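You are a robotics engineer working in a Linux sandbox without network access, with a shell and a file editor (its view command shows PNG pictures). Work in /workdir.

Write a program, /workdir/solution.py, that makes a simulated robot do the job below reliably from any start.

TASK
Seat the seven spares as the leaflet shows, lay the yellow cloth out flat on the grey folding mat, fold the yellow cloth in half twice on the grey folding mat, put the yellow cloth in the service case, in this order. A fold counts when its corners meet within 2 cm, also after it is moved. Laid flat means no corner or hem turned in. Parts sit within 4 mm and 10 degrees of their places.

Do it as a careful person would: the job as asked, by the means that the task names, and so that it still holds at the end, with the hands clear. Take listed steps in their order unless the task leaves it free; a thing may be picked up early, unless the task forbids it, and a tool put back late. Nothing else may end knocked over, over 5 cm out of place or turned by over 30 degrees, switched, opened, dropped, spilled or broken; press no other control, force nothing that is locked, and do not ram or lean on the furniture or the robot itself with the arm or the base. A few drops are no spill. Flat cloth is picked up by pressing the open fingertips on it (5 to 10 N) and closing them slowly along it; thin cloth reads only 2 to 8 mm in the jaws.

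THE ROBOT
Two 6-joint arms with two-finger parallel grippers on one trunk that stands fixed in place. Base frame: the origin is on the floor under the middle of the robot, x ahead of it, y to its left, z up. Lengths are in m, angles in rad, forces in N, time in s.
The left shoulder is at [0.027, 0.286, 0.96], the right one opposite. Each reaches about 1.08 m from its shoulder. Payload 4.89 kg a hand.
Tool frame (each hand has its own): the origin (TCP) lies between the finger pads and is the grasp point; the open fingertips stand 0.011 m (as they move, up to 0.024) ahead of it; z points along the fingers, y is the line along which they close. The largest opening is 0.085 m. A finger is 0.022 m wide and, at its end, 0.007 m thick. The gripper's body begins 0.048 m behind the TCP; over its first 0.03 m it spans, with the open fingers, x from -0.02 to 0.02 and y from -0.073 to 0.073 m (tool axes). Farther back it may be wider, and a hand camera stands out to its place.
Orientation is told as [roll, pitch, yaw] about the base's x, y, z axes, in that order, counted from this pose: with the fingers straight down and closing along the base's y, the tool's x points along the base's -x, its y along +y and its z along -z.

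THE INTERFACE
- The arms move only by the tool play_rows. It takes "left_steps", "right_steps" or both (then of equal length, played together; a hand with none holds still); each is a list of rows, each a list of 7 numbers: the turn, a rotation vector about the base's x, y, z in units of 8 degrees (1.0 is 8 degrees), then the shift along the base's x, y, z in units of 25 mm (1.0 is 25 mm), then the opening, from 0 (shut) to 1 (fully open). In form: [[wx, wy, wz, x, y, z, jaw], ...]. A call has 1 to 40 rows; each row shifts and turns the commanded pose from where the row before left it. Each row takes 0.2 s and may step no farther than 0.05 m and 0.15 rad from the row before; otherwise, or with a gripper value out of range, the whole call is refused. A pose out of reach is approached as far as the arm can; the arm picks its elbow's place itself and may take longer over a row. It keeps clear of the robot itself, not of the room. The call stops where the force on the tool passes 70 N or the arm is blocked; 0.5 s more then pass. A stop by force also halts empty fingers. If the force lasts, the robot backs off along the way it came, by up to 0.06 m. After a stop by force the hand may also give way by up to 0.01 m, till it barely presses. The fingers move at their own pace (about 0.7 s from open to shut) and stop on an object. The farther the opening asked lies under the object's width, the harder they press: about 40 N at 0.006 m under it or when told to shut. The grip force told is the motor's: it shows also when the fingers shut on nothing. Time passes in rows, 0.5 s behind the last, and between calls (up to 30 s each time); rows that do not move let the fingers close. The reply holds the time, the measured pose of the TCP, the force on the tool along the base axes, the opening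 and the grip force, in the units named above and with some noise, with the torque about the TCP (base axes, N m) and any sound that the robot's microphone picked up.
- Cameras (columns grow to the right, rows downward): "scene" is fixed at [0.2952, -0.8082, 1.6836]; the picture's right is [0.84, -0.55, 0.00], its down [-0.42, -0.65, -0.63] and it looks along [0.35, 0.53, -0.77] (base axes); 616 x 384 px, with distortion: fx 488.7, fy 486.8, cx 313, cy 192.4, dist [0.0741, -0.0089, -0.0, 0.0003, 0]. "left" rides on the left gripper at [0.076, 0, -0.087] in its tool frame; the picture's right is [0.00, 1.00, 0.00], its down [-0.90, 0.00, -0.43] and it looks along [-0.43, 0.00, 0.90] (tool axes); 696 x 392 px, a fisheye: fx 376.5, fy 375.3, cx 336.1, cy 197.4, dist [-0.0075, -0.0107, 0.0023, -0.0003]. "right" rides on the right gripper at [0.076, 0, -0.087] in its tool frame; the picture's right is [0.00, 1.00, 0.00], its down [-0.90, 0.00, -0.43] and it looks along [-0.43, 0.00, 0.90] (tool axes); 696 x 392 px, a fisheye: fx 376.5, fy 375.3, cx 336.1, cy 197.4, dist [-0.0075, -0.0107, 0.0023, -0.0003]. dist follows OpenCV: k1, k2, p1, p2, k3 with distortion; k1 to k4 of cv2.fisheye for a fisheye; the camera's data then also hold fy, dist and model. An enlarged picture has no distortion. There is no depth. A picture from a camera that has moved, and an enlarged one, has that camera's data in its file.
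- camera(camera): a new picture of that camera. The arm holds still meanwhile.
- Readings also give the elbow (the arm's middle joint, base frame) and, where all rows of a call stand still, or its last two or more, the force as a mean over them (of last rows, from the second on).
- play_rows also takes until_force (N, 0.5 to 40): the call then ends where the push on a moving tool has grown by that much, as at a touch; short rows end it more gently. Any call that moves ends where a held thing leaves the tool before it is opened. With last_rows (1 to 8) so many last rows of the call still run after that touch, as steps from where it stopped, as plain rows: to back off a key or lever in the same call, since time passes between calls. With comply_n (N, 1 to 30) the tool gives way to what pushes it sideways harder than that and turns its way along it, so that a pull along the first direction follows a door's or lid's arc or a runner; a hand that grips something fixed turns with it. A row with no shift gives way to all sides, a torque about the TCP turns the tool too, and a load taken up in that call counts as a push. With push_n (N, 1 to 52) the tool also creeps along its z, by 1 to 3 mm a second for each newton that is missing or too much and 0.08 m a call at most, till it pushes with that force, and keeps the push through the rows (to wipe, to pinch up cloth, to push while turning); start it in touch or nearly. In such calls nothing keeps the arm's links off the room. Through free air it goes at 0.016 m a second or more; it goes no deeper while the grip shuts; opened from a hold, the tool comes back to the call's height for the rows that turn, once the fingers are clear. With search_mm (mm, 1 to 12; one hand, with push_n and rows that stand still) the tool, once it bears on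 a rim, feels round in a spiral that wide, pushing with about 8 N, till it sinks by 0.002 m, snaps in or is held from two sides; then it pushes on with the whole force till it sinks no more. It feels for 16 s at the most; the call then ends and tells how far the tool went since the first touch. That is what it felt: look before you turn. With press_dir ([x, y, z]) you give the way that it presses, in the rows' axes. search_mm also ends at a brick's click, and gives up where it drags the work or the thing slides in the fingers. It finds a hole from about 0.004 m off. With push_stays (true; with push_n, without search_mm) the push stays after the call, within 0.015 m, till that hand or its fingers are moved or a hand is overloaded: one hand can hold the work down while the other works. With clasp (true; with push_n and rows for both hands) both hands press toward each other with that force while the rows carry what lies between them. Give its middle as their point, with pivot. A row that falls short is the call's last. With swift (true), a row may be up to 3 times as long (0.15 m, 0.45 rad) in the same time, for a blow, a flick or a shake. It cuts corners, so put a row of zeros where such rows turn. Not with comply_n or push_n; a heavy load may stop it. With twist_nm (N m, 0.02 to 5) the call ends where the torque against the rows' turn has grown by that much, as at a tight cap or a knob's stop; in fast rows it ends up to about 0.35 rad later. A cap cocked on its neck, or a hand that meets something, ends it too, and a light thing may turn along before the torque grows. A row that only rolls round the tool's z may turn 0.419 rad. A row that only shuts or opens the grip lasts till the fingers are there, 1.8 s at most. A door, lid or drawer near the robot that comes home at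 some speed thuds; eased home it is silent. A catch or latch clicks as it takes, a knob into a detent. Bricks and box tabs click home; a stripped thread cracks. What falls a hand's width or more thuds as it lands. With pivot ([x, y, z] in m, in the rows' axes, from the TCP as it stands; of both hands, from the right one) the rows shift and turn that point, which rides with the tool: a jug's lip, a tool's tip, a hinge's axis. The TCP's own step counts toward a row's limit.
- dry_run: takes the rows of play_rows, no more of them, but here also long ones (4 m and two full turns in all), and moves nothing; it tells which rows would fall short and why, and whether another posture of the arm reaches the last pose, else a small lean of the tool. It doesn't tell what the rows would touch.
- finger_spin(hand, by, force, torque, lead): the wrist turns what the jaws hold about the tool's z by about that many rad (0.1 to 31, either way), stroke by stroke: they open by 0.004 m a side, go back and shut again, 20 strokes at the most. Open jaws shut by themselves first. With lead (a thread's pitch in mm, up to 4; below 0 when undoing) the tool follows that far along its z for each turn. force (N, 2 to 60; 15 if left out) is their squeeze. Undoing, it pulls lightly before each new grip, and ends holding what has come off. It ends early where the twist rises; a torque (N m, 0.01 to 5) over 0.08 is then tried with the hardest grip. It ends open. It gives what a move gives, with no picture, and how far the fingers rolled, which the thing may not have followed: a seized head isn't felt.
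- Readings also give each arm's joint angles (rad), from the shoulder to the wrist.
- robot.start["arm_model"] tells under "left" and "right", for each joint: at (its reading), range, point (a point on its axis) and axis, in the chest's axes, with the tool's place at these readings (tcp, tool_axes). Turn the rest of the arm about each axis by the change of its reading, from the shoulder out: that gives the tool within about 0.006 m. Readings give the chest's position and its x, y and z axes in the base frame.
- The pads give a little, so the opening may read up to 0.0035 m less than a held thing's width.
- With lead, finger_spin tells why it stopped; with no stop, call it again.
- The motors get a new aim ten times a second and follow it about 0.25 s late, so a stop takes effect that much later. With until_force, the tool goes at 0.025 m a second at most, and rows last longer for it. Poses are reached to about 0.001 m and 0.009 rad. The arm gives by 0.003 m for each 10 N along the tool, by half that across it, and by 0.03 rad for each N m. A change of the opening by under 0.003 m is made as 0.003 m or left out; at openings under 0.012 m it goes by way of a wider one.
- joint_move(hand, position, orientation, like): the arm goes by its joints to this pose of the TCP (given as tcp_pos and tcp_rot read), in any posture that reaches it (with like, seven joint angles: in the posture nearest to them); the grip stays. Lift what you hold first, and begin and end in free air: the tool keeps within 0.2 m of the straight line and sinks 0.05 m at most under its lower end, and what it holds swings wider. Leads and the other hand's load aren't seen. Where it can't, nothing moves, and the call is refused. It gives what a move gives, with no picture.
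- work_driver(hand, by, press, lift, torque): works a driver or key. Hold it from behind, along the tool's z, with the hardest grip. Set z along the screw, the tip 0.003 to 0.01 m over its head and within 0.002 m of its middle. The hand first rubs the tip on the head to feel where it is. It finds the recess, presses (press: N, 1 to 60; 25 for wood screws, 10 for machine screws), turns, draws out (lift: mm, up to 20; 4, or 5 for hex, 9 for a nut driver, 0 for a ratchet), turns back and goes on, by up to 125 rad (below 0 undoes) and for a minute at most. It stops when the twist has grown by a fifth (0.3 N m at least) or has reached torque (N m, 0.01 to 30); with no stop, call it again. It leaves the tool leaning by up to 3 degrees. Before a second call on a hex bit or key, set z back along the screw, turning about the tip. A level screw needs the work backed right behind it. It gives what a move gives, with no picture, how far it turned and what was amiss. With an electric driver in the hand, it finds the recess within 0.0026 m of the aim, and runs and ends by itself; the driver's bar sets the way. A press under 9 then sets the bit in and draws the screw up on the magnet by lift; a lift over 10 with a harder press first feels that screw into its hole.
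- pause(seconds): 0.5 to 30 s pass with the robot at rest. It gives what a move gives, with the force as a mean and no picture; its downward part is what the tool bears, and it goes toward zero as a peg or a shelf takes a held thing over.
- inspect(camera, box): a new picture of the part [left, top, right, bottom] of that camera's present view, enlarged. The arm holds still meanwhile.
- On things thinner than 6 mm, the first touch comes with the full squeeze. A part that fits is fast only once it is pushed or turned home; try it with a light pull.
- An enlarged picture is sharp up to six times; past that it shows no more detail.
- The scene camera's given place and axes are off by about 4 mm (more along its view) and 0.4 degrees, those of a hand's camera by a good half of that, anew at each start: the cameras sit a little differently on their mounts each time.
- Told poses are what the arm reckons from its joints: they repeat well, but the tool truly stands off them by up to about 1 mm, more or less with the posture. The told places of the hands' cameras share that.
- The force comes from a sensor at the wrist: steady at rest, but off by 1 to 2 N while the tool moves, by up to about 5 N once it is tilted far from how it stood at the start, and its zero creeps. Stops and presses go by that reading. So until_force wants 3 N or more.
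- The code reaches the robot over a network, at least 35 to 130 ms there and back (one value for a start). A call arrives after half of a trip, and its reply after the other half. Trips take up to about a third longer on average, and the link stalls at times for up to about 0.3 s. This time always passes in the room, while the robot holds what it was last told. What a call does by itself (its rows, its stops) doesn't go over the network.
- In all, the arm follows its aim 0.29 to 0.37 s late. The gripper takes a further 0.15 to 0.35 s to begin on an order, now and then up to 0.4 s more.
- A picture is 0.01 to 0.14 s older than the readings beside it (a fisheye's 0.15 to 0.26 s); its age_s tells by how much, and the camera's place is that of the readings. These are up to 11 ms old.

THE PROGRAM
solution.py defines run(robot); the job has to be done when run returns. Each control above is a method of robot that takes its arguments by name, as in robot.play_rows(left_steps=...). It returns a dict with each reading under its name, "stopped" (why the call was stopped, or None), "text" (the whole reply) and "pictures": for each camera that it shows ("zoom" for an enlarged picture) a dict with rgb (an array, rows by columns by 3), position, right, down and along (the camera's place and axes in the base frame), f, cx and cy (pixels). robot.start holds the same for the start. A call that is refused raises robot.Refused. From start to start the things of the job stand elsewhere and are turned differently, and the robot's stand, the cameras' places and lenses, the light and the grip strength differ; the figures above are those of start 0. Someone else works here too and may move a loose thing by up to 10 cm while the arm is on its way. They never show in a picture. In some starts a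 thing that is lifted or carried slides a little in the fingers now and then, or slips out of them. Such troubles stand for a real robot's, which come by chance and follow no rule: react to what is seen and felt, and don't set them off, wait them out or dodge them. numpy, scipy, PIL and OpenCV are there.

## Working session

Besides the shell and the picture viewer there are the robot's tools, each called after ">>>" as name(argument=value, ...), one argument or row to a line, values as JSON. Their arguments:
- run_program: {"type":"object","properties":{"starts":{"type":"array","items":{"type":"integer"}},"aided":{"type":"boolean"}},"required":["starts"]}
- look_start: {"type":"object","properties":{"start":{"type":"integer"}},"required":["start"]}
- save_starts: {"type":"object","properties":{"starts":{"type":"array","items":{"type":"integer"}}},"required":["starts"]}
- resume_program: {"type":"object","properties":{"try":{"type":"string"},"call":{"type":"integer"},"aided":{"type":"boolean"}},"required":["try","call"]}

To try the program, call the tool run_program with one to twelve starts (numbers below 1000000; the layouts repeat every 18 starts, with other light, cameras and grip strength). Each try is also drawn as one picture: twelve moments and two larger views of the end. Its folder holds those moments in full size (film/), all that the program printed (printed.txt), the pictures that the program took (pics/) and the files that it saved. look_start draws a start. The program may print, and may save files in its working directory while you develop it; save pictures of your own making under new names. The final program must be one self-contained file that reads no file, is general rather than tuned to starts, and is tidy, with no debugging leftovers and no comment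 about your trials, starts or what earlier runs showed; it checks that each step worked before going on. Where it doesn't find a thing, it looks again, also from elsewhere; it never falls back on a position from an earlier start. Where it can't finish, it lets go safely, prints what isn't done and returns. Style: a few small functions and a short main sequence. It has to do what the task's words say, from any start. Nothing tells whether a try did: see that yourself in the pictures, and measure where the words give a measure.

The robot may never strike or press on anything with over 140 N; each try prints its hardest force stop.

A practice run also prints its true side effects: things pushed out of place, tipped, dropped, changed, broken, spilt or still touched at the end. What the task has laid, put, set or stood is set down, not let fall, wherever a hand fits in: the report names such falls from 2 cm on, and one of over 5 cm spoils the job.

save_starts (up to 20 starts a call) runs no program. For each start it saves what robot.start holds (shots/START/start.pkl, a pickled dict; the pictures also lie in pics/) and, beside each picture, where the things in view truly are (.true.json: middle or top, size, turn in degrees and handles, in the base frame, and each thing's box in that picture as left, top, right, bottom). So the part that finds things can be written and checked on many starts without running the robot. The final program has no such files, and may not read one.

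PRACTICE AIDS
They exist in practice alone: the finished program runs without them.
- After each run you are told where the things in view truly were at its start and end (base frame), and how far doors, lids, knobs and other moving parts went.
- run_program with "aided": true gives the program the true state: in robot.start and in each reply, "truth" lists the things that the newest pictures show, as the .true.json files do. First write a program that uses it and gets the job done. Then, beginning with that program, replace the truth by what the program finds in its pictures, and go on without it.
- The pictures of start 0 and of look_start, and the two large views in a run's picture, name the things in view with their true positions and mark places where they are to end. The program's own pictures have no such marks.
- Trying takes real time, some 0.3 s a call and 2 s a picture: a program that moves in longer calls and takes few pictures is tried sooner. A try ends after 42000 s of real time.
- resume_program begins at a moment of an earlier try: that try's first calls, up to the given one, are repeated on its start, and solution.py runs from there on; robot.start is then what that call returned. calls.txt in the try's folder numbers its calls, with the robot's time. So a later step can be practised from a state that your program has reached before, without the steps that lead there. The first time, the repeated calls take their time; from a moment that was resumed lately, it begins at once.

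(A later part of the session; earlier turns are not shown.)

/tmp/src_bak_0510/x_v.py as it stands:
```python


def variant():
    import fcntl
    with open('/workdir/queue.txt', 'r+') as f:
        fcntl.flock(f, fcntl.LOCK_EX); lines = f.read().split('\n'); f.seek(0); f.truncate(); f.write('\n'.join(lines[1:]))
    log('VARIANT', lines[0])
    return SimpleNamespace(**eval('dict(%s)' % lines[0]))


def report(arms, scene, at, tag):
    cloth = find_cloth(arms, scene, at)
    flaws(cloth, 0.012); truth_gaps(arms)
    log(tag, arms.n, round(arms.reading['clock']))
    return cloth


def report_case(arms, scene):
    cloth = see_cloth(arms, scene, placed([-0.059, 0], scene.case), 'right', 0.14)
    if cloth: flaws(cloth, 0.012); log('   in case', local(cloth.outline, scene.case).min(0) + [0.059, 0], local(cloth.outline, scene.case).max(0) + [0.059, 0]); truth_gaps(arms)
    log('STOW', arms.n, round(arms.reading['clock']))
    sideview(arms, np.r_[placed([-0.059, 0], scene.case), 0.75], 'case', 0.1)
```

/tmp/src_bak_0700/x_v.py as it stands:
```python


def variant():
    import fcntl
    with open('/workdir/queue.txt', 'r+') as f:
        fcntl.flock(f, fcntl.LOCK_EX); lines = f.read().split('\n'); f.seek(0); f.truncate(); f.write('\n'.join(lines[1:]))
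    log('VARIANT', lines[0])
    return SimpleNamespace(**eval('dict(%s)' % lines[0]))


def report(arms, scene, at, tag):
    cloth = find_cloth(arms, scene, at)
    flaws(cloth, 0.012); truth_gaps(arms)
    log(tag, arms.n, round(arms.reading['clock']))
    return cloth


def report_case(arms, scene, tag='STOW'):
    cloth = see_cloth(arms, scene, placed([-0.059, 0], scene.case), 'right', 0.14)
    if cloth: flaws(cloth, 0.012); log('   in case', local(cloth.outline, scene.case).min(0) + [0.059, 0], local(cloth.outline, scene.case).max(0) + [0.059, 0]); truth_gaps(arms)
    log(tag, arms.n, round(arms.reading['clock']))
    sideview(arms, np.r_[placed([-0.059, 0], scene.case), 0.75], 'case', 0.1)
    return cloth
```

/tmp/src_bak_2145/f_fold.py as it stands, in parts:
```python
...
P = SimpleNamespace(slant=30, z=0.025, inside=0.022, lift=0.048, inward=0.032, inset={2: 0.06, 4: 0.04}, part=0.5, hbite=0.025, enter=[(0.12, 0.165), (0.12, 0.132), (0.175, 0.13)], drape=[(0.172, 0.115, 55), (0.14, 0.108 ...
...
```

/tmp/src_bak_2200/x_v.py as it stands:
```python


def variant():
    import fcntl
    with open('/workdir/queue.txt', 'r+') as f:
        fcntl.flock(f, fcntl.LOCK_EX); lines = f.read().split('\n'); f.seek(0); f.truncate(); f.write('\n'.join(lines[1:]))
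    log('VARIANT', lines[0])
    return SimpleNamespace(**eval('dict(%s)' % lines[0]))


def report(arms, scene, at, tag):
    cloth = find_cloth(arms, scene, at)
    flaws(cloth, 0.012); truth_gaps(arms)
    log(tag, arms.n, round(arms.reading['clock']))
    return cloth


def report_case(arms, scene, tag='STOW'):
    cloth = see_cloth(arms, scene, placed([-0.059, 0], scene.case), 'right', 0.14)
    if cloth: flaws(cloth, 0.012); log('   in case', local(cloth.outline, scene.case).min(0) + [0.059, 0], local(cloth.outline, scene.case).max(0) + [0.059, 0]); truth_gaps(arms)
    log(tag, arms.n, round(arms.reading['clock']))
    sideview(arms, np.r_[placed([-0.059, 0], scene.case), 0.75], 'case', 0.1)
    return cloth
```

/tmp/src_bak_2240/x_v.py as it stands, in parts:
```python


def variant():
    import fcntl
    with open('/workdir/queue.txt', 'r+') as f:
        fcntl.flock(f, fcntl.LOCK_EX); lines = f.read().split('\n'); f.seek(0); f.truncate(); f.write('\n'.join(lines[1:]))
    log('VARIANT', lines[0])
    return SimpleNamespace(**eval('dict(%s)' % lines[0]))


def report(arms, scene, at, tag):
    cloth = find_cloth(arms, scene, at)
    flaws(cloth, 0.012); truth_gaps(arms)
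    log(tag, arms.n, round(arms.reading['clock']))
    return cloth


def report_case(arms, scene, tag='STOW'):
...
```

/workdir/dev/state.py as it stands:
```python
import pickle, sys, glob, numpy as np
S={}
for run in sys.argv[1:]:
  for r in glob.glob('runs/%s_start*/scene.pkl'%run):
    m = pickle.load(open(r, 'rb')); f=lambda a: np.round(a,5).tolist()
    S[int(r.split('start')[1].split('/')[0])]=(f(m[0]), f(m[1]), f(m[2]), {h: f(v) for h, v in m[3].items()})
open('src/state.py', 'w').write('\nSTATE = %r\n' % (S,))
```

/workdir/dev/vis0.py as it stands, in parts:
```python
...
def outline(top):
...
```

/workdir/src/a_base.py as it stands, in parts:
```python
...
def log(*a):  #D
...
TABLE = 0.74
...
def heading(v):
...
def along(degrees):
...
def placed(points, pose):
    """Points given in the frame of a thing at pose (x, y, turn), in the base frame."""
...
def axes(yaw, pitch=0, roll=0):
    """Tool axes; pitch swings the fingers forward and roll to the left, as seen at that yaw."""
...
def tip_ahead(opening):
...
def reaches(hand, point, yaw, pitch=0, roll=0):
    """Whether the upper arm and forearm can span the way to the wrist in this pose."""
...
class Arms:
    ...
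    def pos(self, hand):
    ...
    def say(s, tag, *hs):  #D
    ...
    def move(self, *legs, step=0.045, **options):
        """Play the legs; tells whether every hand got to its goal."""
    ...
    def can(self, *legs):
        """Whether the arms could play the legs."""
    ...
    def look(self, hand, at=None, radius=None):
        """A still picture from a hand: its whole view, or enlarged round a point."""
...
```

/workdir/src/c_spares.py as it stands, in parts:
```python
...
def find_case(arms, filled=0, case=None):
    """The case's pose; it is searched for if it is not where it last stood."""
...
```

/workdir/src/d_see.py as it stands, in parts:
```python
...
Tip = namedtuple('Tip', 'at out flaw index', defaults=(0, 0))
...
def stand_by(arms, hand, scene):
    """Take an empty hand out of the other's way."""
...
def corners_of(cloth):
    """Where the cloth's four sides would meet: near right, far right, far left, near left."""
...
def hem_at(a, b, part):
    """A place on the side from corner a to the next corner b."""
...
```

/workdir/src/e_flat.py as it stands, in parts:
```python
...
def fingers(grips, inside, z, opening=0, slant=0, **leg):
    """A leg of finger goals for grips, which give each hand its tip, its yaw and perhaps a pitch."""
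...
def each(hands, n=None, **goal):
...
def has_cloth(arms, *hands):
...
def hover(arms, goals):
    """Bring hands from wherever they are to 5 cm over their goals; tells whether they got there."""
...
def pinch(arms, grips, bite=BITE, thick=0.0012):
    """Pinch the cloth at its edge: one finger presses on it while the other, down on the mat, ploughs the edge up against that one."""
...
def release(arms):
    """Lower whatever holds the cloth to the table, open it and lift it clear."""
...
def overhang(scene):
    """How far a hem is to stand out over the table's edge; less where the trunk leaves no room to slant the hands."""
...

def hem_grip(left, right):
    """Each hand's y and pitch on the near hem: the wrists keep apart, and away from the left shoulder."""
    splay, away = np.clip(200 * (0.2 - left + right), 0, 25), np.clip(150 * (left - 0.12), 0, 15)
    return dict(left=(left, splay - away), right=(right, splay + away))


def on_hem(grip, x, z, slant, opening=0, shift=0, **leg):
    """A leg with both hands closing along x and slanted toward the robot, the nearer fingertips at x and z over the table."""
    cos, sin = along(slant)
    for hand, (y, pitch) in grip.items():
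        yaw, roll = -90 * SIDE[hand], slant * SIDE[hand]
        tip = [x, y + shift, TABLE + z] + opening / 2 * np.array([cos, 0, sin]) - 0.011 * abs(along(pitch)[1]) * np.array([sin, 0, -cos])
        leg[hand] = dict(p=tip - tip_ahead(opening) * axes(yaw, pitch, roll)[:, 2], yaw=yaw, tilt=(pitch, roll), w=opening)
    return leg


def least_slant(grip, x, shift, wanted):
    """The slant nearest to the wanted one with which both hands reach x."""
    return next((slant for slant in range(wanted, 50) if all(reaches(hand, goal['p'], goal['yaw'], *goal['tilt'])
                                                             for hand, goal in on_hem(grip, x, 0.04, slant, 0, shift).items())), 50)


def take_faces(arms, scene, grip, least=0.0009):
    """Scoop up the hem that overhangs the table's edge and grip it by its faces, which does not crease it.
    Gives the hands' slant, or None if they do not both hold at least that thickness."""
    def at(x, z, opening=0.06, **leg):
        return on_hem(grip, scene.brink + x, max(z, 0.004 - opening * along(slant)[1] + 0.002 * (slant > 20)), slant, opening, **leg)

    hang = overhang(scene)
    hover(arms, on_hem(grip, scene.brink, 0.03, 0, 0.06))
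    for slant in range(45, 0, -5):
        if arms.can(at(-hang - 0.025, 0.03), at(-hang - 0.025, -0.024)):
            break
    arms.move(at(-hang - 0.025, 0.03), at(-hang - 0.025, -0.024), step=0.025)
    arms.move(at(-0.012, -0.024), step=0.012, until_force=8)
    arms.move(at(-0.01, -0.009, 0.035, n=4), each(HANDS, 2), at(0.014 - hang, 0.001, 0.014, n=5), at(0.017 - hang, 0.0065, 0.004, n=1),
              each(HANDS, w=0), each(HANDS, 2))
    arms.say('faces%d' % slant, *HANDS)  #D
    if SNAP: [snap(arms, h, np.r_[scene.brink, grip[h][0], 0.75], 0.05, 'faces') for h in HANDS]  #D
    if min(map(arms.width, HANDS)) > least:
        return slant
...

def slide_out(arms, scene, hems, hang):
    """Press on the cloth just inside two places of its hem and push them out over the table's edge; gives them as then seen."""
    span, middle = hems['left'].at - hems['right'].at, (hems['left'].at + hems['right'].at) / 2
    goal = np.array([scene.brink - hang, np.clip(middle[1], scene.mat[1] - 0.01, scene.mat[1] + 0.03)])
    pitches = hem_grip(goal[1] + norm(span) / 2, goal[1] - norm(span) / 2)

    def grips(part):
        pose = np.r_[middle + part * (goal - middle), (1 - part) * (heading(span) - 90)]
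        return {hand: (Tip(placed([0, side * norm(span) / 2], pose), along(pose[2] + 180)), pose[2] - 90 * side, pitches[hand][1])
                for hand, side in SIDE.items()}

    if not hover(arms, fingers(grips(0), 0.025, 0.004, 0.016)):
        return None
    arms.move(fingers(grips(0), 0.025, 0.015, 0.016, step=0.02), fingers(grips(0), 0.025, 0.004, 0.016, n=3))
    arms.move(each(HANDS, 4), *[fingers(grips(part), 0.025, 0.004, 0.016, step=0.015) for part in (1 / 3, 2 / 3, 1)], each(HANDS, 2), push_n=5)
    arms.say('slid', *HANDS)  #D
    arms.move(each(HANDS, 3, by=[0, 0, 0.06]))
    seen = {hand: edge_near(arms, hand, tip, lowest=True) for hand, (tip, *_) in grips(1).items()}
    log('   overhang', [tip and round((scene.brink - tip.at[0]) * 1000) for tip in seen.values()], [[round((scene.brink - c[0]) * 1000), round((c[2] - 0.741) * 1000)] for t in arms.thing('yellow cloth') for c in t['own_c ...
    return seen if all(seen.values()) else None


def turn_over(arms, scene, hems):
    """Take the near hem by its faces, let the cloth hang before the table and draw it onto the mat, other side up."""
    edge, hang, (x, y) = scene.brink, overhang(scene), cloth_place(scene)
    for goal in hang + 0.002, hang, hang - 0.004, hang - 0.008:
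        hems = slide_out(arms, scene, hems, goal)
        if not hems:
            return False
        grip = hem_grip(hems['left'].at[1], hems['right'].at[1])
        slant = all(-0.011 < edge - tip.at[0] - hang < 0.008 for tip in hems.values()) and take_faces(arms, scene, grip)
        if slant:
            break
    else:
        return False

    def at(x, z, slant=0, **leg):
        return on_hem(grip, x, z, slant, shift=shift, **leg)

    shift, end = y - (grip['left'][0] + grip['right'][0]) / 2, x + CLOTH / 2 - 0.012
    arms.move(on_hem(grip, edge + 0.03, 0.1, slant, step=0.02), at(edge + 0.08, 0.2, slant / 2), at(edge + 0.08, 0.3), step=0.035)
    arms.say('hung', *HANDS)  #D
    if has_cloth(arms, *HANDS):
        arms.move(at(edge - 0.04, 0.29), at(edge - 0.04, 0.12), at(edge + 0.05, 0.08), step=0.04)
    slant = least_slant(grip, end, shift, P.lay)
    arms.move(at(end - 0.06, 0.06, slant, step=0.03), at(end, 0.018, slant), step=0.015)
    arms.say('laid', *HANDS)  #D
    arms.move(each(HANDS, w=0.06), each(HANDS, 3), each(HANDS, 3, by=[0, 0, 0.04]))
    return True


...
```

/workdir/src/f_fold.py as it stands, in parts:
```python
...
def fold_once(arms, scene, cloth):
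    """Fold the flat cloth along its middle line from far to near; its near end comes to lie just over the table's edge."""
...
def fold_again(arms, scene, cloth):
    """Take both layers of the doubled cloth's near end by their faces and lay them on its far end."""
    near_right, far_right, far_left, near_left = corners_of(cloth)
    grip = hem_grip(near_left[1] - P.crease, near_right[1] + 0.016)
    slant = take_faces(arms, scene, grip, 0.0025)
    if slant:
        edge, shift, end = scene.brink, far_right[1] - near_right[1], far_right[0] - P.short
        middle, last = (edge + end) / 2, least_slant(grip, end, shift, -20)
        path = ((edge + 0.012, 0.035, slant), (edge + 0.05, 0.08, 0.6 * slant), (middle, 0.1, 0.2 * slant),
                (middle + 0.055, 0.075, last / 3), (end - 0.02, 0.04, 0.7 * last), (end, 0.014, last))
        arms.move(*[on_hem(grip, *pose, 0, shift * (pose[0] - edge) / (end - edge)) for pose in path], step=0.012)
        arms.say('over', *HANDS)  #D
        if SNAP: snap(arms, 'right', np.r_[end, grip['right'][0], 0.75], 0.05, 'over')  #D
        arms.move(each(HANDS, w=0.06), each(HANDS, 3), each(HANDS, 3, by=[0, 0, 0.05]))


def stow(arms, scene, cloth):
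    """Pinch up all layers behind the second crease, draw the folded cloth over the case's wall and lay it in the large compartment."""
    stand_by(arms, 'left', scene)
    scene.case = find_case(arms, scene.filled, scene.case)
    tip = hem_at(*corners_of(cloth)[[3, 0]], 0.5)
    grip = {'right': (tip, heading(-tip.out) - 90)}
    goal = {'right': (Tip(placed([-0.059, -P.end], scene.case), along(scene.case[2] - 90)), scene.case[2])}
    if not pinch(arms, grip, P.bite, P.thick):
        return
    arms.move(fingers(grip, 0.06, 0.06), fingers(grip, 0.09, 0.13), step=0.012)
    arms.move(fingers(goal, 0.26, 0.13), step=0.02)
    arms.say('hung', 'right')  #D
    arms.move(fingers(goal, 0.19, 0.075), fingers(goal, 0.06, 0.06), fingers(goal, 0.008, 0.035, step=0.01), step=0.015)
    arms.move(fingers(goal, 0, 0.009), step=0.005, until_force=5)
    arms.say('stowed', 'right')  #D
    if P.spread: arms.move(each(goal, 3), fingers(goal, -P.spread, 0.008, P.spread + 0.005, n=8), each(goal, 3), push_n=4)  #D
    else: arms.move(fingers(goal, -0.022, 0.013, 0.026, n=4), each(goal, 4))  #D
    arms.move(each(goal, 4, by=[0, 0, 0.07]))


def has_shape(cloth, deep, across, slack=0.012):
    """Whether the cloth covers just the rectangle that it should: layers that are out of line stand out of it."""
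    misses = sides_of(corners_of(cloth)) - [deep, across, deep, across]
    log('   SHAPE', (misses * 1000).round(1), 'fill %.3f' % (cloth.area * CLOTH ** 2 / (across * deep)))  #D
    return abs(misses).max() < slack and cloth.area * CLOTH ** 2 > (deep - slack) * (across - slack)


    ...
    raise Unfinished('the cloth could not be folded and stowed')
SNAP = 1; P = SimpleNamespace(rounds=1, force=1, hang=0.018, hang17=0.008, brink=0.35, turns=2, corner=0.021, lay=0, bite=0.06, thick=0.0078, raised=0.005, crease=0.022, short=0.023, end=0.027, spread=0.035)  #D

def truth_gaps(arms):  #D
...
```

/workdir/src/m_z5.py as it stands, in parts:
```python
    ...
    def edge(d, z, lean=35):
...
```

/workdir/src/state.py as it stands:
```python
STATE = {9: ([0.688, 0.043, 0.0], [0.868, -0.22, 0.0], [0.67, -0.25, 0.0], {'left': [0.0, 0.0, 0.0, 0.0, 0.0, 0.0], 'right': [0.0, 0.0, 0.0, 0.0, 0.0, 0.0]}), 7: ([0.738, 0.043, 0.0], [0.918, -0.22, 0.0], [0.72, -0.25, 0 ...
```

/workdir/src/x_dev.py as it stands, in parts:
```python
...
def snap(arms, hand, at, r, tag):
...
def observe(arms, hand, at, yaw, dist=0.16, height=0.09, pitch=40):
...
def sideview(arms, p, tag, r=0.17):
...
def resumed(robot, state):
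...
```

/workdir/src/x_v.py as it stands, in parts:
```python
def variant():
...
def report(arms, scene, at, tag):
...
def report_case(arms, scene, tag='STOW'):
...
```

View /tmp/a.png

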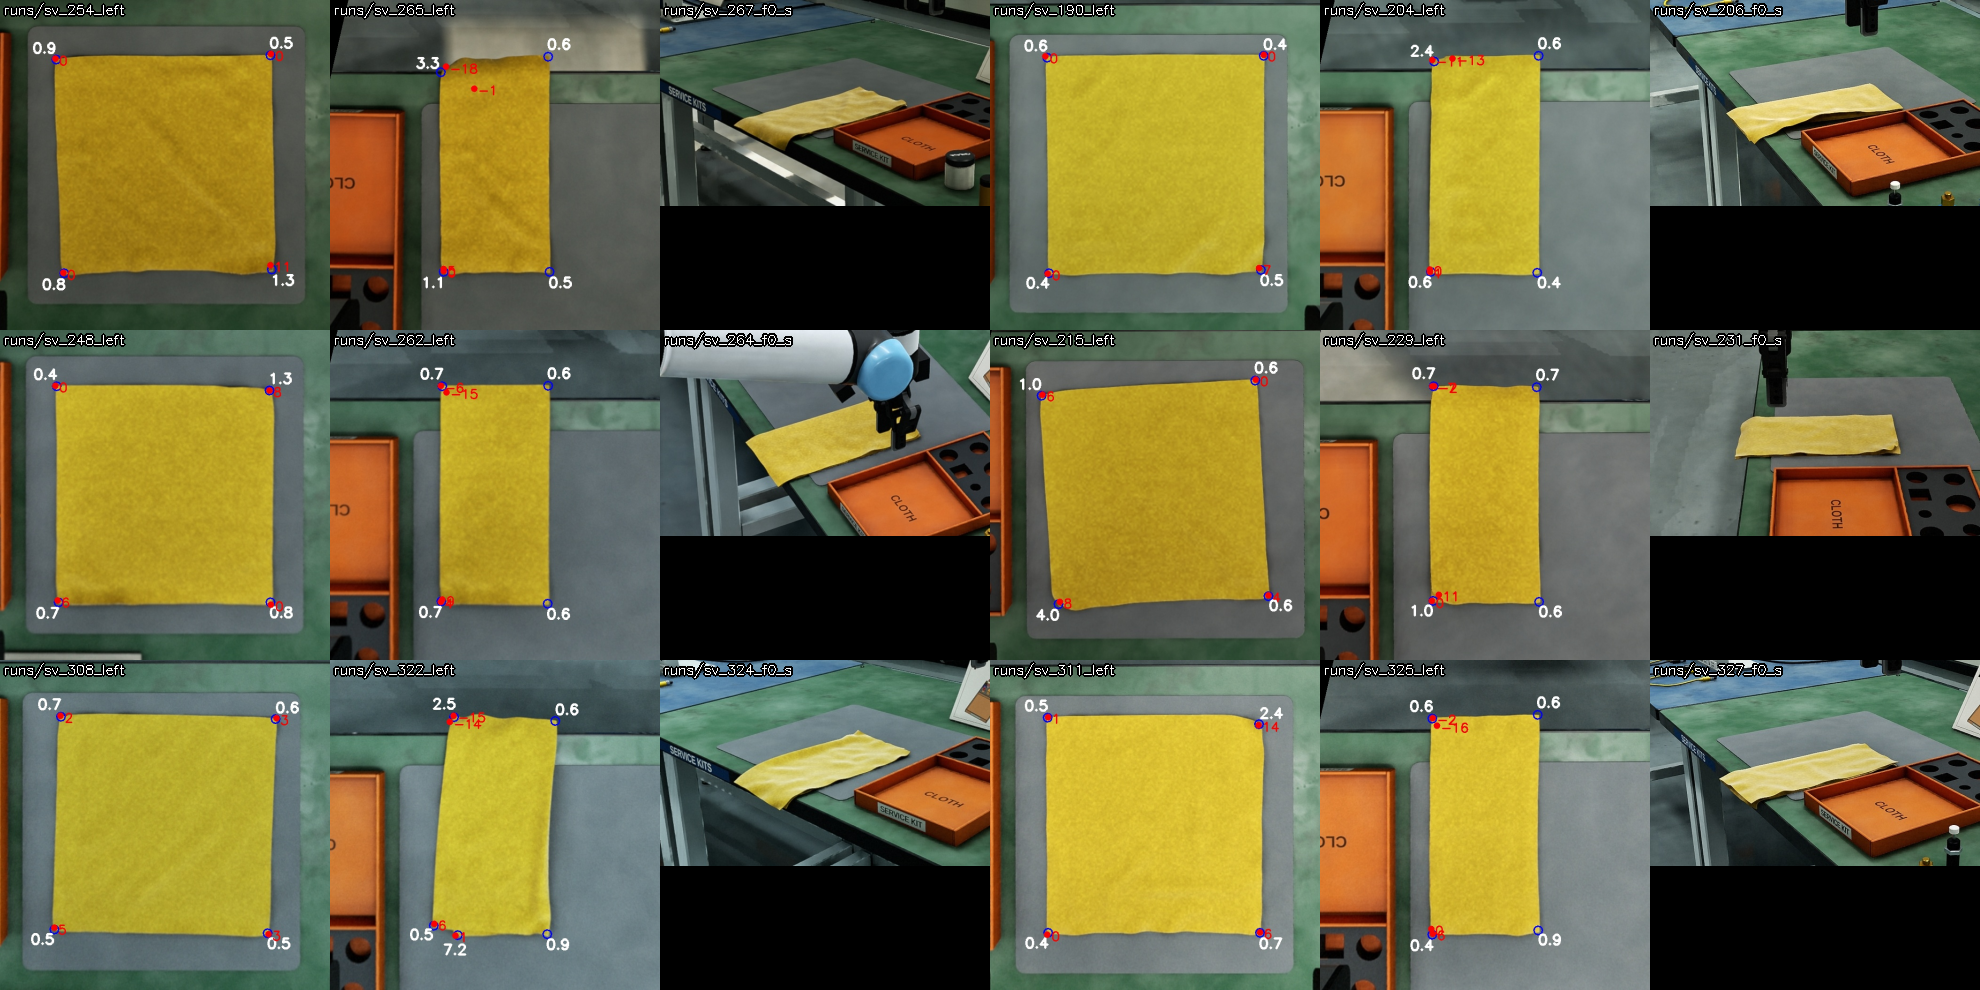

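```bash
cd /workdir && python3 dev/state.py 098 107 && cut -c1-300 src/state.py && sed -n '212,222p' runs/107_start103/calls.txt | cut -c1-150 && cat src/m_g1.py b.sh build.sh show.sh && grep -v "snap\|side \|cloth " runs/107_start103/log.txt | tail -22 | cut -c1-200
```

```text
STATE = {56: ([0.63889, 0.1441, -0.10448], [0.90065, -0.17811, 0.0], [0.61857, -0.15019, -0.1458], {'left': [-0.00185, 0.00094, 0.00097, 0.00039, 0.00062, 0.00265], 'right': [0.00354, 0.00088, 8e-05, 0.00143, 0.00245, 0.00061]}), 74: ([0.63658, 0.14486, 0.06428], [0.90139, -0.17917, 0.0], [0.61927, 
212 419.8 s play_rows
213 424.1 s play_rows
214 428.2 s play_rows
215 429.2 s pause
216 429.3 s inspect
217 429.7 s inspect
218 430.7 s pause
219 430.8 s inspect
220 434.2 s play_rows
221 435.7 s play_rows
222 436.8 s pause


def run(robot):
    try:
        vars(P).update(dict(op='1tf', hang=0.021, face=45, push=3, splay=20, short=0.021, top=0.1, lean=20, low=0.016, side=1, inside=0.006, gap=0.06, end=0.04, grip='plough'), **vars(variant()))
        arms, scene = resumed(robot, STATE[P.s])
        cloth = report(arms, scene, placed([-0.03, 0], scene.mat), 'START')
        if '1' in P.op:
            fold_side(arms, scene, cloth, P.side); release(arms)
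            cloth = report(arms, scene, placed([-0.03, 0], scene.mat), 'FOLD1')
            sideview(arms, np.r_[cloth.outline.mean(0), 0.75], 'f1', 0.17)
        if 't' in P.op:
            nr, fr, fl, nl = corners_of(cloth)
            near, far = (nl, fl) if P.side > 0 else (nr, fr)
            start = np.r_[placed([-0.03, P.side * P.inside], np.r_[near, heading(near - far)]), heading(near - far) % 360]
            x = scene.brink - P.hang + 0.03
            goal = np.array([x, start[1] + P.side * 0.4 * (start[0] - x), 180])
            stand_by(arms, 'left', scene)
            tow(arms, 'right', start, goal, P.gap, 0.005, P.push)
            cloth = report(arms, scene, goal[:2] + [0.12, -0.07 * P.side], 'TOWED')
            sideview(arms, np.r_[cloth.outline.mean(0), 0.75], 'tow', 0.17)
        if 'f' in P.op:
            nr, fr, fl, nl = corners_of(cloth); log('   corners', nr, fr, fl, nl)
            ys = dict(left=nl[1] - 0.016, right=nr[1] + 0.016)
            if scoop(arms, scene, ys, P.face, P.splay, 0.002):
                fold_over(arms, scene, ys, P.face, P.splay, (fr[0] + fl[0]) / 2)
            release(arms)
            cloth = report(arms, scene, np.r_[scene.brink + 0.19, (nl[1] + nr[1]) / 2], 'FOLD2')
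            sideview(arms, np.r_[cloth.outline.mean(0), 0.75], 'f2', 0.1)
        if '3' in P.op:
            stow2(arms, scene, cloth); release(arms); report_case(arms, scene)
        if 'd' in P.op:
            for b, y, sl in (0.435, 0.3, 45), (0.3, 0.2, 45), (1.3, 0.2, 0):
                rows, _ = arms.rows([pair_grip(b - 0.025, 0.06, {'left': y}, sl, 0)], 0.045)
                r = robot.dry_run(left_steps=rows['left']); log({k: v for k, v in r.items() if k != 'truth'})
    except Exception:
        import traceback; log(traceback.format_exc()); print('BUG')
#!/bin/bash
./build.sh a_base.py b_see.py c_spares.py d_see.py e_flat.py $( [ -f src/f_fold.py ] && echo f_fold.py ) x_dev.py state.py "$@"
#!/bin/bash
# usage: build.sh files...   (dev build);  FINAL=1 build.sh files...
cd /workdir/src
if [ -n "$FINAL" ]; then cat "$@" | grep -v '#D$' > ../solution.py; else cat "$@" > ../solution.py; fi
cd ..; python3 -c "import ast;ast.parse(open('solution.py').read())" && wc -l solution.py
#!/bin/bash
cd /workdir; R=$(ls -d runs/[01]* | tail -1); echo $R; cut -c1-${3:-180} $R/log.txt; python3 dev/sheet.py ${1:-4} ${2:-450} $(ls $R/sv_*.jpg)
187  360s( 603) up       left  p=[0.7648 0.0035 0.9179] a=[ -0.   0. -25.] w=0.0025 F=[ 0.4 -0.1 -0.8] g=23
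187  360s( 603) up       right p=[0.5097 0.0042 0.9175] a=[  0.  -0. -25.] w=0.0025 F=[ 0.6  0.2 -0.2] g=24
188  365s( 622) draped   left  p=[0.765  0.1823 0.778 ] a=[  0.   0. -45.] w=0.0025 F=[ 0.6 -1.2 -0.9] g=24
188  365s( 622) draped   right p=[0.5104 0.1823 0.7789] a=[  0.   0. -41.] w=0.0025 F=[ 1.2 -0.2 -0.3] g=23
   SHAPE [ 2.2 -0.2  1.4 -0.8] fill 1.003
FOLD1 1 193 378
   GAPS [269, 272, 10, 6, 276, 266] 2d [269, 272, 8, 3, 275, 266] z [  5.  -6. -13.   0.] 0.52
204  407s( 691) faces45  left  p=[0.5004 0.1662 0.7663] a=[-90.  14.  45.] w=0.0029 F=[ 1.8 -2.7 -1.1] g=24
204  407s( 691) faces45  right p=[0.5002 0.0504 0.7667] a=[ 90.  26. -45.] w=0.0029 F=[1.4 1.1 0.7] g=6
209  416s( 729) over     left  p=[0.7637 0.1633 0.7791] a=[-90.  14. -20.] w=0.0029 F=[-0.5  0.9  0.1] g=24
209  416s( 729) over     right p=[0.763  0.0463 0.7796] a=[90. 26. 20.] w=0.0029 F=[-0.1 -0.5  0.7] g=6
   SHAPE [-0.4  0.8 -1.1  0.3] fill 1.002
FOLD2 2 216 429
   GAPS [9, 13, 4, 3, 10, 12] 2d [1, 4, 4, 1, 4, 0] z [ 3. 12. 12.  0.] 0.26
   case 0.61 [ 0.7196 -0.1018 -0.111 ]
   edge right [-1.2]
229  450s( 772) shut     right p=[0.6851 0.1113 0.768 ] a=[-90.   0.  17.] w=0.0097 F=[-3.8 -2.3  5.9] g=24
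230  451s( 776) pinch    right p=[0.6858 0.1114 0.7754] a=[-90.   0.  17.] w=0.0097 F=[ 0.5  0.  -0.4] g=23
232  457s( 793) hung     right p=[0.6617 0.1312 0.8968] a=[-0.  0. -0.] w=0.0029 F=[ 0.9 -0.2  0.2] g=8
234  464s( 819) stowed   right p=[ 0.6609 -0.1285  0.7763] a=[-0.  0.  0.] w=0.0029 F=[ 0.5 -0.1  3.6] g=8
STOW None 239 472
   GAPS [24, 46, 64, 60, 85, 43] 2d [23, 39, 64, 47, 84, 31] z [38. 32. 26.  2.] 0.27
```

```bash
cd /workdir && cp -r src /tmp/src_bak_0030 && python3 - <<'E'
import re
p='src/e_flat.py'; s=open(p).read()
a=s.index('def hem_grip'); b=s.index('def slide_out')
s=s[:a]+'''def hem_grip(left, right):
    """Each hand's y, pitch and camera side on the near hem: the wrists keep apart, and away from the left shoulder."""
    splay, away = np.clip(200 * (0.2 - left + right), 0, 25), np.clip(150 * (left - 0.12), 0, 15)
    return dict(left=(left, splay - away, 1), right=(right, splay + away, -1))


def on_hem(grip, x, z, slant, opening=0, shift=0, **leg):
    """A leg with the hands closing along x and slanted toward the robot, the nearer fingertips at x and z over the table."""
    cos, sin = along(slant)
    for hand, (y, pitch, side) in grip.items():
        yaw, roll = -90 * side, slant * side
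        tip = [x, y + shift, TABLE + z] + opening / 2 * np.array([cos, 0, sin]) - 0.011 * abs(along(pitch)[1]) * np.array([sin, 0, -cos])
        leg[hand] = dict(p=tip - tip_ahead(opening) * axes(yaw, pitch, roll)[:, 2], yaw=yaw, tilt=(pitch, roll), w=opening)
    return leg


def least_slant(grip, x, shift, wanted):
    """The slant nearest to the wanted one with which both hands reach x."""
    return next((slant for slant in range(wanted, 50) if all(reaches(hand, goal['p'], goal['yaw'], *goal['tilt'])
                                                             for hand, goal in on_hem(grip, x, 0.04, slant, 0, shift).items())), 50)


def take_faces(arms, scene, grip, hang):
    """Scoop up the edge that overhangs the table and grip it by its faces, which does not crease it.
    Gives the hands' slant, or None if they do not all hold it."""
    def at(x, z, opening=0.06, **leg):
        return on_hem(grip, scene.brink + x, max(z, 0.004 - opening * along(slant)[1] + 0.002 * (slant > 20)), slant, opening, **leg)

    hover(arms, on_hem(grip, scene.brink, 0.03, 0, 0.06))
    for slant in range(45, 0, -5):
        if arms.can(at(-hang - 0.025, 0.03), at(-hang - 0.025, -0.024)):
            break
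    arms.move(at(-hang - 0.025, 0.03), at(-hang - 0.025, -0.024), step=0.025)
    arms.move(at(-0.012, -0.024), step=0.012, until_force=8)
    arms.move(at(-0.01, -0.009, 0.035, n=4), each(grip, 2), at(-0.004, 0.001, 0.014, n=5), at(-0.001, 0.0065, 0.004, n=1),
              each(grip, w=0), each(grip, 2))
    arms.say('faces%d' % slant, *grip)  #D
    if SNAP: [snap(arms, h, np.r_[scene.brink, grip[h][0], 0.75], 0.05, 'faces') for h in grip]  #D
    if has_cloth(arms, *grip):
        return slant
    arms.move(at(-0.01, -0.009, 0.035, n=4), each(grip, 3), at(-hang - 0.025, -0.024), at(-hang - 0.025, 0.05), step=0.02)
    return None


'''+s[b:]
s=s.replace("and take_faces(arms, scene, grip)\n","and take_faces(arms, scene, grip, hang)\n")
open(p,'w').write(s)
p='src/f_fold.py'; s=open(p).read()
s=s.replace("take_faces(arms, scene, grip, 0.0025)","take_faces(arms, scene, grip, overhang(scene))")
a=s.index('def stow'); b=s.index('def has_shape')
s=s[:a]+'''def draw_out(arms, scene, cloth):
    """Pinch the folded cloth by its second crease and draw that out over the table's edge."""
    stand_by(arms, 'left', scene)
    tip = hem_at(*corners_of(cloth)[[3, 0]], 0.5)
    grip = {'right': (tip, heading(-tip.out) - 90)}
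    goal = {'right': (Tip(np.array([scene.brink - P.out, tip.at[1]]), along(180)), -90)}
    if pinch(arms, grip, P.bite, P.thick):
        arms.move(fingers(goal, P.bite, 0.013), step=0.015)
        arms.say('drawn', 'right')  #D
        if SNAP: snap(arms, 'right', np.r_[scene.brink, tip.at[1], 0.75], 0.05, 'drawn')  #D
        arms.move(fingers(goal, P.bite - 0.045, 0.013, 0.05, n=4), each(goal, 3), each(goal, 3, by=[0, 0, 0.05]))


def stow(arms, scene, cloth):
    """Take all layers of the second crease by their faces, draw the cloth over the case's wall and lay it in the large compartment."""
    stand_by(arms, 'left', scene)
    scene.case = find_case(arms, scene.filled, scene.case)
    grip = {'right': (corners_of(cloth)[[0, 3], 1].mean(), 0, 1)}
    goal = {'right': (Tip(placed([-0.059, -P.end], scene.case), along(scene.case[2] - 90)), scene.case[2])}
    slant = take_faces(arms, scene, grip, P.out)
    if not slant:
        return
    arms.move(on_hem(grip, scene.brink + 0.025, 0.06, slant), on_hem(grip, scene.brink + 0.06, 0.145, 0), step=0.015)
    arms.move(fingers(goal, 0.26, 0.14), step=0.02)
    arms.say('hung', 'right')  #D
    if SNAP: sideview(arms, arms.pos('right') - [0, 0, 0.06], 'hung', 0.12)  #D
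    arms.move(fingers(goal, 0.19, 0.085, 0, P.slant), fingers(goal, 0.06, 0.06, 0, P.slant), fingers(goal, 0.008, 0.035, 0, P.slant, step=0.01), step=0.015)
    arms.move(fingers(goal, 0, P.low, 0, P.slant), step=0.005, until_force=5)
    arms.say('stowed', 'right')  #D
    if SNAP: snap(arms, 'right', arms.pos('right') - [0, 0, 0.02], 0.05, 'stowed')  #D
    arms.move(each(goal, w=0.03), each(goal, 4), each(goal, 6, by=[*0.02 * goal['right'][0].out, 0.06]))


'''+s[b:]
s=s.replace("bite=0.06, thick=0.0078,","bite=0.04, thick=0.0078, out=0.025, slant=25, low=0.012,").replace("end=0.027, spread=0.035","end=0.05")
open(p,'w').write(s)
open('src/m_h1.py','w').write('''

def run(robot):
    try:
        vars(P).update(vars(variant()))
        arms, scene = resumed(robot, STATE[P.s])
        cloth = report(arms, scene, placed([-0.03, -0.05], scene.mat), 'START')
        if '1' in P.op:
            fold_once(arms, scene, cloth); release(arms)
            cloth = report(arms, scene, placed([-0.1, -0.05], scene.mat), 'FOLD1')
            sideview(arms, np.r_[cloth.outline.mean(0), 0.75], 'f1', 0.15)
        if '2' in P.op:
            fold_again(arms, scene, cloth); release(arms)
            cloth = report(arms, scene, placed([-0.03, -0.05], scene.mat), 'FOLD2')
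            sideview(arms, np.r_[cloth.outline.mean(0), 0.75], 'f2', 0.1)
        if 'd' in P.op:
            draw_out(arms, scene, cloth); release(arms)
            cloth = report(arms, scene, placed([-0.16, -0.05], scene.mat), 'DRAWN'); log('   out', scene.brink - corners_of(cloth)[[0, 3], 0])
            sideview(arms, np.r_[cloth.outline.mean(0), 0.75], 'out', 0.1)
        if 's' in P.op:
            stow(arms, scene, cloth); release(arms); report_case(arms, scene)
    except Exception:
        import traceback; log(traceback.format_exc()); print('BUG')
''')
E
./b.sh x_v.py m_h1.py && echo "s=103, op='ds'" > queue.txt
```

```text
1698 solution.py
```

>>> resume_program(
  try="107_start103",
  call=216,
  aided=true,
)

```text
start 103: the program ran to its end; ended at 514 s after 46 calls; force stops 0; side effects: none; picture: runs/108_start103/film.png
truly, at the start (base frame, m): oil bottle middle [0.629, -0.302, 0.782], turned 110.0 degrees; grease pot middle [0.757, -0.445, 0.762], turned -88.0 degrees; filter cartridge middle [0.938, -0.156, 0.764], turned -130.0 degrees; spare relay middle [0.847, -0.306, 0.762], turned -53.0 degrees; shock absorber middle [0.693, -0.402, 0.77], turned -120.0 degrees; suction cup middle [0.921, -0.241, 0.761], turned -131.0 degrees; suction cup middle [0.77, -0.298, 0.761], turned 11.0 degrees; yellow cloth middle [0.667, 0.476, 0.757], its own corners [[0.698, 0.539, 0.741], [0.663, 0.471, 0.741], [0.618, 0.352, 0.748], [0.591, 0.523, 0.741]], 27% lying open; grey folding mat top [0.738, 0.193, 0.742], turned -90.0 degrees; case top [0.661, -0.1, 0.744], turned -90.0 degrees; service case middle [0.72, -0.1, 0.752], turned -90.0 degrees
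truly, at the end (base frame, m): oil bottle middle [0.629, -0.302, 0.782], turned 110.0 degrees; grease pot middle [0.757, -0.445, 0.762], turned -88.0 degrees; filter cartridge middle [0.938, -0.156, 0.764], turned -130.0 degrees; spare relay middle [0.847, -0.306, 0.762], turned -53.0 degrees; shock absorber middle [0.693, -0.402, 0.77], turned -120.0 degrees; suction cup middle [0.921, -0.241, 0.761], turned -131.0 degrees; suction cup middle [0.77, -0.298, 0.761], turned 11.0 degrees; yellow cloth middle [0.661, -0.109, 0.749], its own corners [[0.727, -0.05, 0.746], [0.724, -0.049, 0.756], [0.727, -0.052, 0.756], [0.717, -0.03, 0.745]], 26% lying open; grey folding mat top [0.738, 0.193, 0.742], turned -90.0 degrees; case top [0.661, -0.1, 0.744], turned -90.0 degrees; service case middle [0.72, -0.1, 0.752], turned -90.0 degrees; yellow plug middle [0.712, 0.864, 0.747], turned -90.0 degrees
```

```bash
cd /workdir && ./show.sh 4 450 200 | grep -v "snap\|side "
```

```text
runs/108_start103
VARIANT s=103, op='ds'
   cloth 5 left area 0.26 0.26 [[0.776, 0.043, 0.746], [0.776, 0.044, 0.755], [0.773, 0.041, 0.755], [0.776, 0.044, 0.743]]
   flaws [] sides [0.1398 0.1413 0.1388 0.14  ] diag [0.198 0.198]
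   GAPS [9, 13, 4, 3, 10, 12] 2d [1, 4, 4, 1, 4, 0] z [ 3. 12. 12.  0.] 0.26
START 5 432
   edge right [-1.2]
 12  447s( 788) shut     right p=[0.6663 0.1118 0.7672] a=[-91.  -0.  17.] w=0.0043 F=[-3.   1.2  5. ] g=24
 13  448s( 795) pinch    right p=[0.6669 0.1116 0.7743] a=[-91.  -0.  17.] w=0.0043 F=[ 0.6  0.6 -0.2] g=24
 14  451s( 810) drawn    right p=[0.5335 0.1112 0.78  ] a=[-90.  -0.   0.] w=0.0040 F=[ 0.8 -0.1 -0.2] g=24
   cloth 21 left area 0.25 0.25 [[0.631, 0.046, 0.748], [0.63, 0.046, 0.754], [0.628, 0.042, 0.754], [0.649, 0.053, 0.743]]
   flaws [([0.652, 0.043], -41, 28)] sides [0.1409 0.1405 0.1295 0.1402] diag [0.188 0.201]
   GAPS [6, 26, 4, 20, 8, 23] 2d [1, 24, 4, 19, 5, 20] z [ 5. 11. 11.  0.] 0.25
DRAWN 21 462
   out [0.0066 0.0134]
   case 0.59 [ 0.7195 -0.1013 -0.111 ]
 32  491s( 888) faces45  right p=[0.5029 0.1092 0.7651] a=[-90.  -0.  45.] w=0.0065 F=[1.5 1.  0.3] g=6
 36  499s( 927) hung     right p=[0.6617 0.1089 0.9065] a=[0. 0. 0.] w=0.0058 F=[-0.3  0.2  0.2] g=4
 39  506s( 954) stowed   right p=[ 0.6596 -0.1614  0.7796] a=[-0. -0. 25.] w=0.0058 F=[0.5 0.5 1. ] g=3
   cloth 45 right area 0.27 0.26 [[0.727, -0.05, 0.746], [0.724, -0.049, 0.756], [0.727, -0.052, 0.756], [0.717, -0.03, 0.745]]
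   flaws [([0.73, -0.028], 49, 30)] sides [0.1423 0.1484 0.1433 0.1355] diag [0.205 0.197]
   in case [-0.0715 -0.0799] [0.0769 0.0709]
   GAPS [10, 27, 4, 22, 10, 23] 2d [3, 24, 4, 22, 2, 20] z [ 3. 13. 13.  2.] 0.26
STOW 45 514
```

View /tmp/a.png

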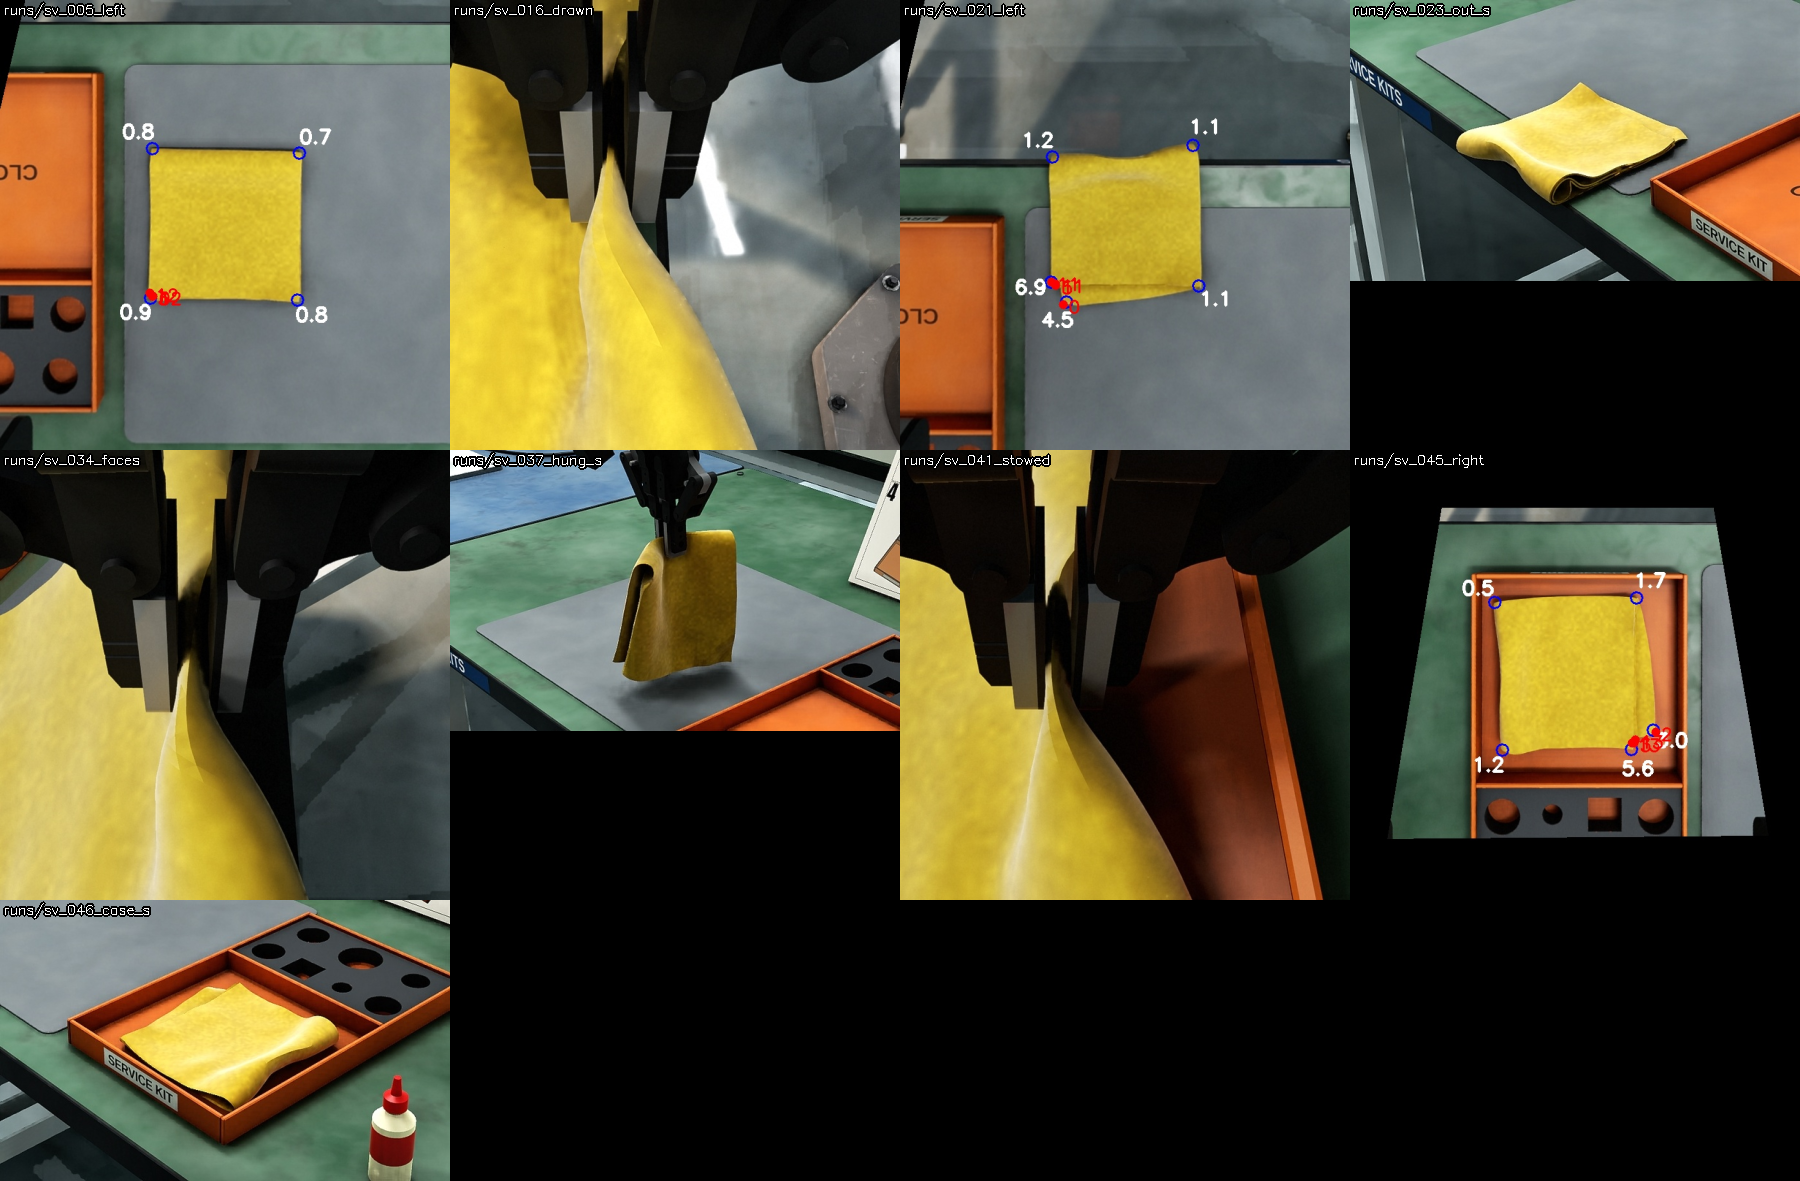

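```bash
cd /workdir && cat > src/m_h2.py <<'E'


def run(robot):
    try:
        vars(P).update(vars(variant()))
        arms, scene = resumed(robot, STATE[P.s])
        cloth = report(arms, scene, placed([-0.03, -0.05], scene.mat), 'START')
        nr, fr, fl, nl = corners_of(cloth)
        tip = hem_at(nl, nr, 0.5)
        grip = {'left': (tip, heading(-tip.out) - 90)}
        observe(arms, 'right', nr + [0.02, 0], 90, dist=0.11, height=0.04, pitch=45)
        def shot(tag):
            arms.say(tag, 'left')
            pic = arms.look('right', np.r_[nr + [0.025, 0.01], 0.755], 0.05)
            cv2.imwrite('sv_%03d_%s.jpg' % (arms.n, tag), pic['rgb'][..., ::-1]); truth_gaps(arms)
        def jaws(opening, rise, z=0.003, **leg):
            slant = np.clip(np.degrees(np.arcsin(np.clip((P.thick - rise) / (opening + 0.007), -1, 1))), -40, 17)
            return fingers(grip, P.bite - opening * np.cos(np.radians(slant)), z, opening, slant, **leg)
        wide = P.bite + 0.003
        hover(arms, jaws(wide, 0)); shot('before')
        arms.move(jaws(wide, 0, 0.03)); arms.move(jaws(wide, 0, 0.009, step=0.005), jaws(wide, 0, step=0.0021), until_force=8)
        arms.move(each(grip, 4), push_n=7); shot('down')
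        base = arms.pos('left') - jaws(wide, 0)['left']['p']
        for opening, rise in P.path:
            leg = jaws(opening, rise, n=4); leg['left']['p'] += [0, 0, base[2] + min(rise, P.thick)]
            arms.move(leg, each(grip, 3), push_n=7); shot('w%d' % (opening * 1000))
        arms.move(each(grip, w=0), push_n=7); shot('shut')
        arms.move(each(grip, 3, by=[0, 0, 0.015])); shot('lift')
        goal = {'left': (Tip(np.array([tip.at[0] - 0.06, tip.at[1]]), along(180)), -90)}
        arms.move(fingers(goal, P.bite, 0.013), step=0.015)
        nr[0] -= 0.06; shot('drawn')
    except Exception:
        import traceback; log(traceback.format_exc()); print('BUG')
E
./b.sh x_v.py m_h2.py && cat > queue.txt <<'E'
s=103, bite=0.04, thick=0.0045, path=[(0.032,0),(0.022,0),(0.014,0)]
s=103, bite=0.045, thick=0.0045, path=[(0.041,0),(0.036,0.014),(0.028,0.018),(0.014,0.003)]
E
```

```text
1708 solution.py
```

>>> resume_program(
  try="107_start103",
  call=216,
  aided=true,
)

```text
start 103: the program ran to its end; ended at 465 s after 32 calls; force stops 0; side effects: sk cloth is still touched; picture: runs/109_start103/film.png
truly, at the start (base frame, m): oil bottle middle [0.629, -0.302, 0.782], turned 110.0 degrees; grease pot middle [0.757, -0.445, 0.762], turned -88.0 degrees; filter cartridge middle [0.938, -0.156, 0.764], turned -130.0 degrees; spare relay middle [0.847, -0.306, 0.762], turned -53.0 degrees; shock absorber middle [0.693, -0.402, 0.77], turned -120.0 degrees; suction cup middle [0.921, -0.241, 0.761], turned -131.0 degrees; suction cup middle [0.77, -0.298, 0.761], turned 11.0 degrees; yellow cloth middle [0.667, 0.476, 0.757], its own corners [[0.698, 0.539, 0.741], [0.663, 0.471, 0.741], [0.618, 0.352, 0.748], [0.591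, 0.523, 0.741]], 27% lying open; grey folding mat top [0.738, 0.193, 0.742], turned -90.0 degrees; case top [0.661, -0.1, 0.744], turned -90.0 degrees; service case middle [0.72, -0.1, 0.752], turned -90.0 degrees
truly, at the end (base frame, m): oil bottle middle [0.629, -0.302, 0.782], turned 110.0 degrees; grease pot middle [0.757, -0.445, 0.762], turned -88.0 degrees; spare relay middle [0.847, -0.306, 0.762], turned -53.0 degrees; shock absorber middle [0.693, -0.402, 0.77], turned -120.0 degrees; suction cup middle [0.921, -0.241, 0.761], turned -131.0 degrees; suction cup middle [0.77, -0.298, 0.761], turned 11.0 degrees; yellow cloth middle [0.672, 0.109, 0.748], its own corners [[0.749, 0.047, 0.749], [0.73, 0.053, 0.758], [0.719, 0.044, 0.752], [0.748, 0.048, 0.743]], 26% lying open; grey folding mat top [0.738, 0.193, 0.742], turned -90.0 degrees; case top [0.661, -0.1, 0.744], turned -90.0 degrees; service case middle [0.72, -0.1, 0.752], turned -90.0 degrees; leaflet middle [1.079, -0.041, 0.873], turned -88.0 degrees
```

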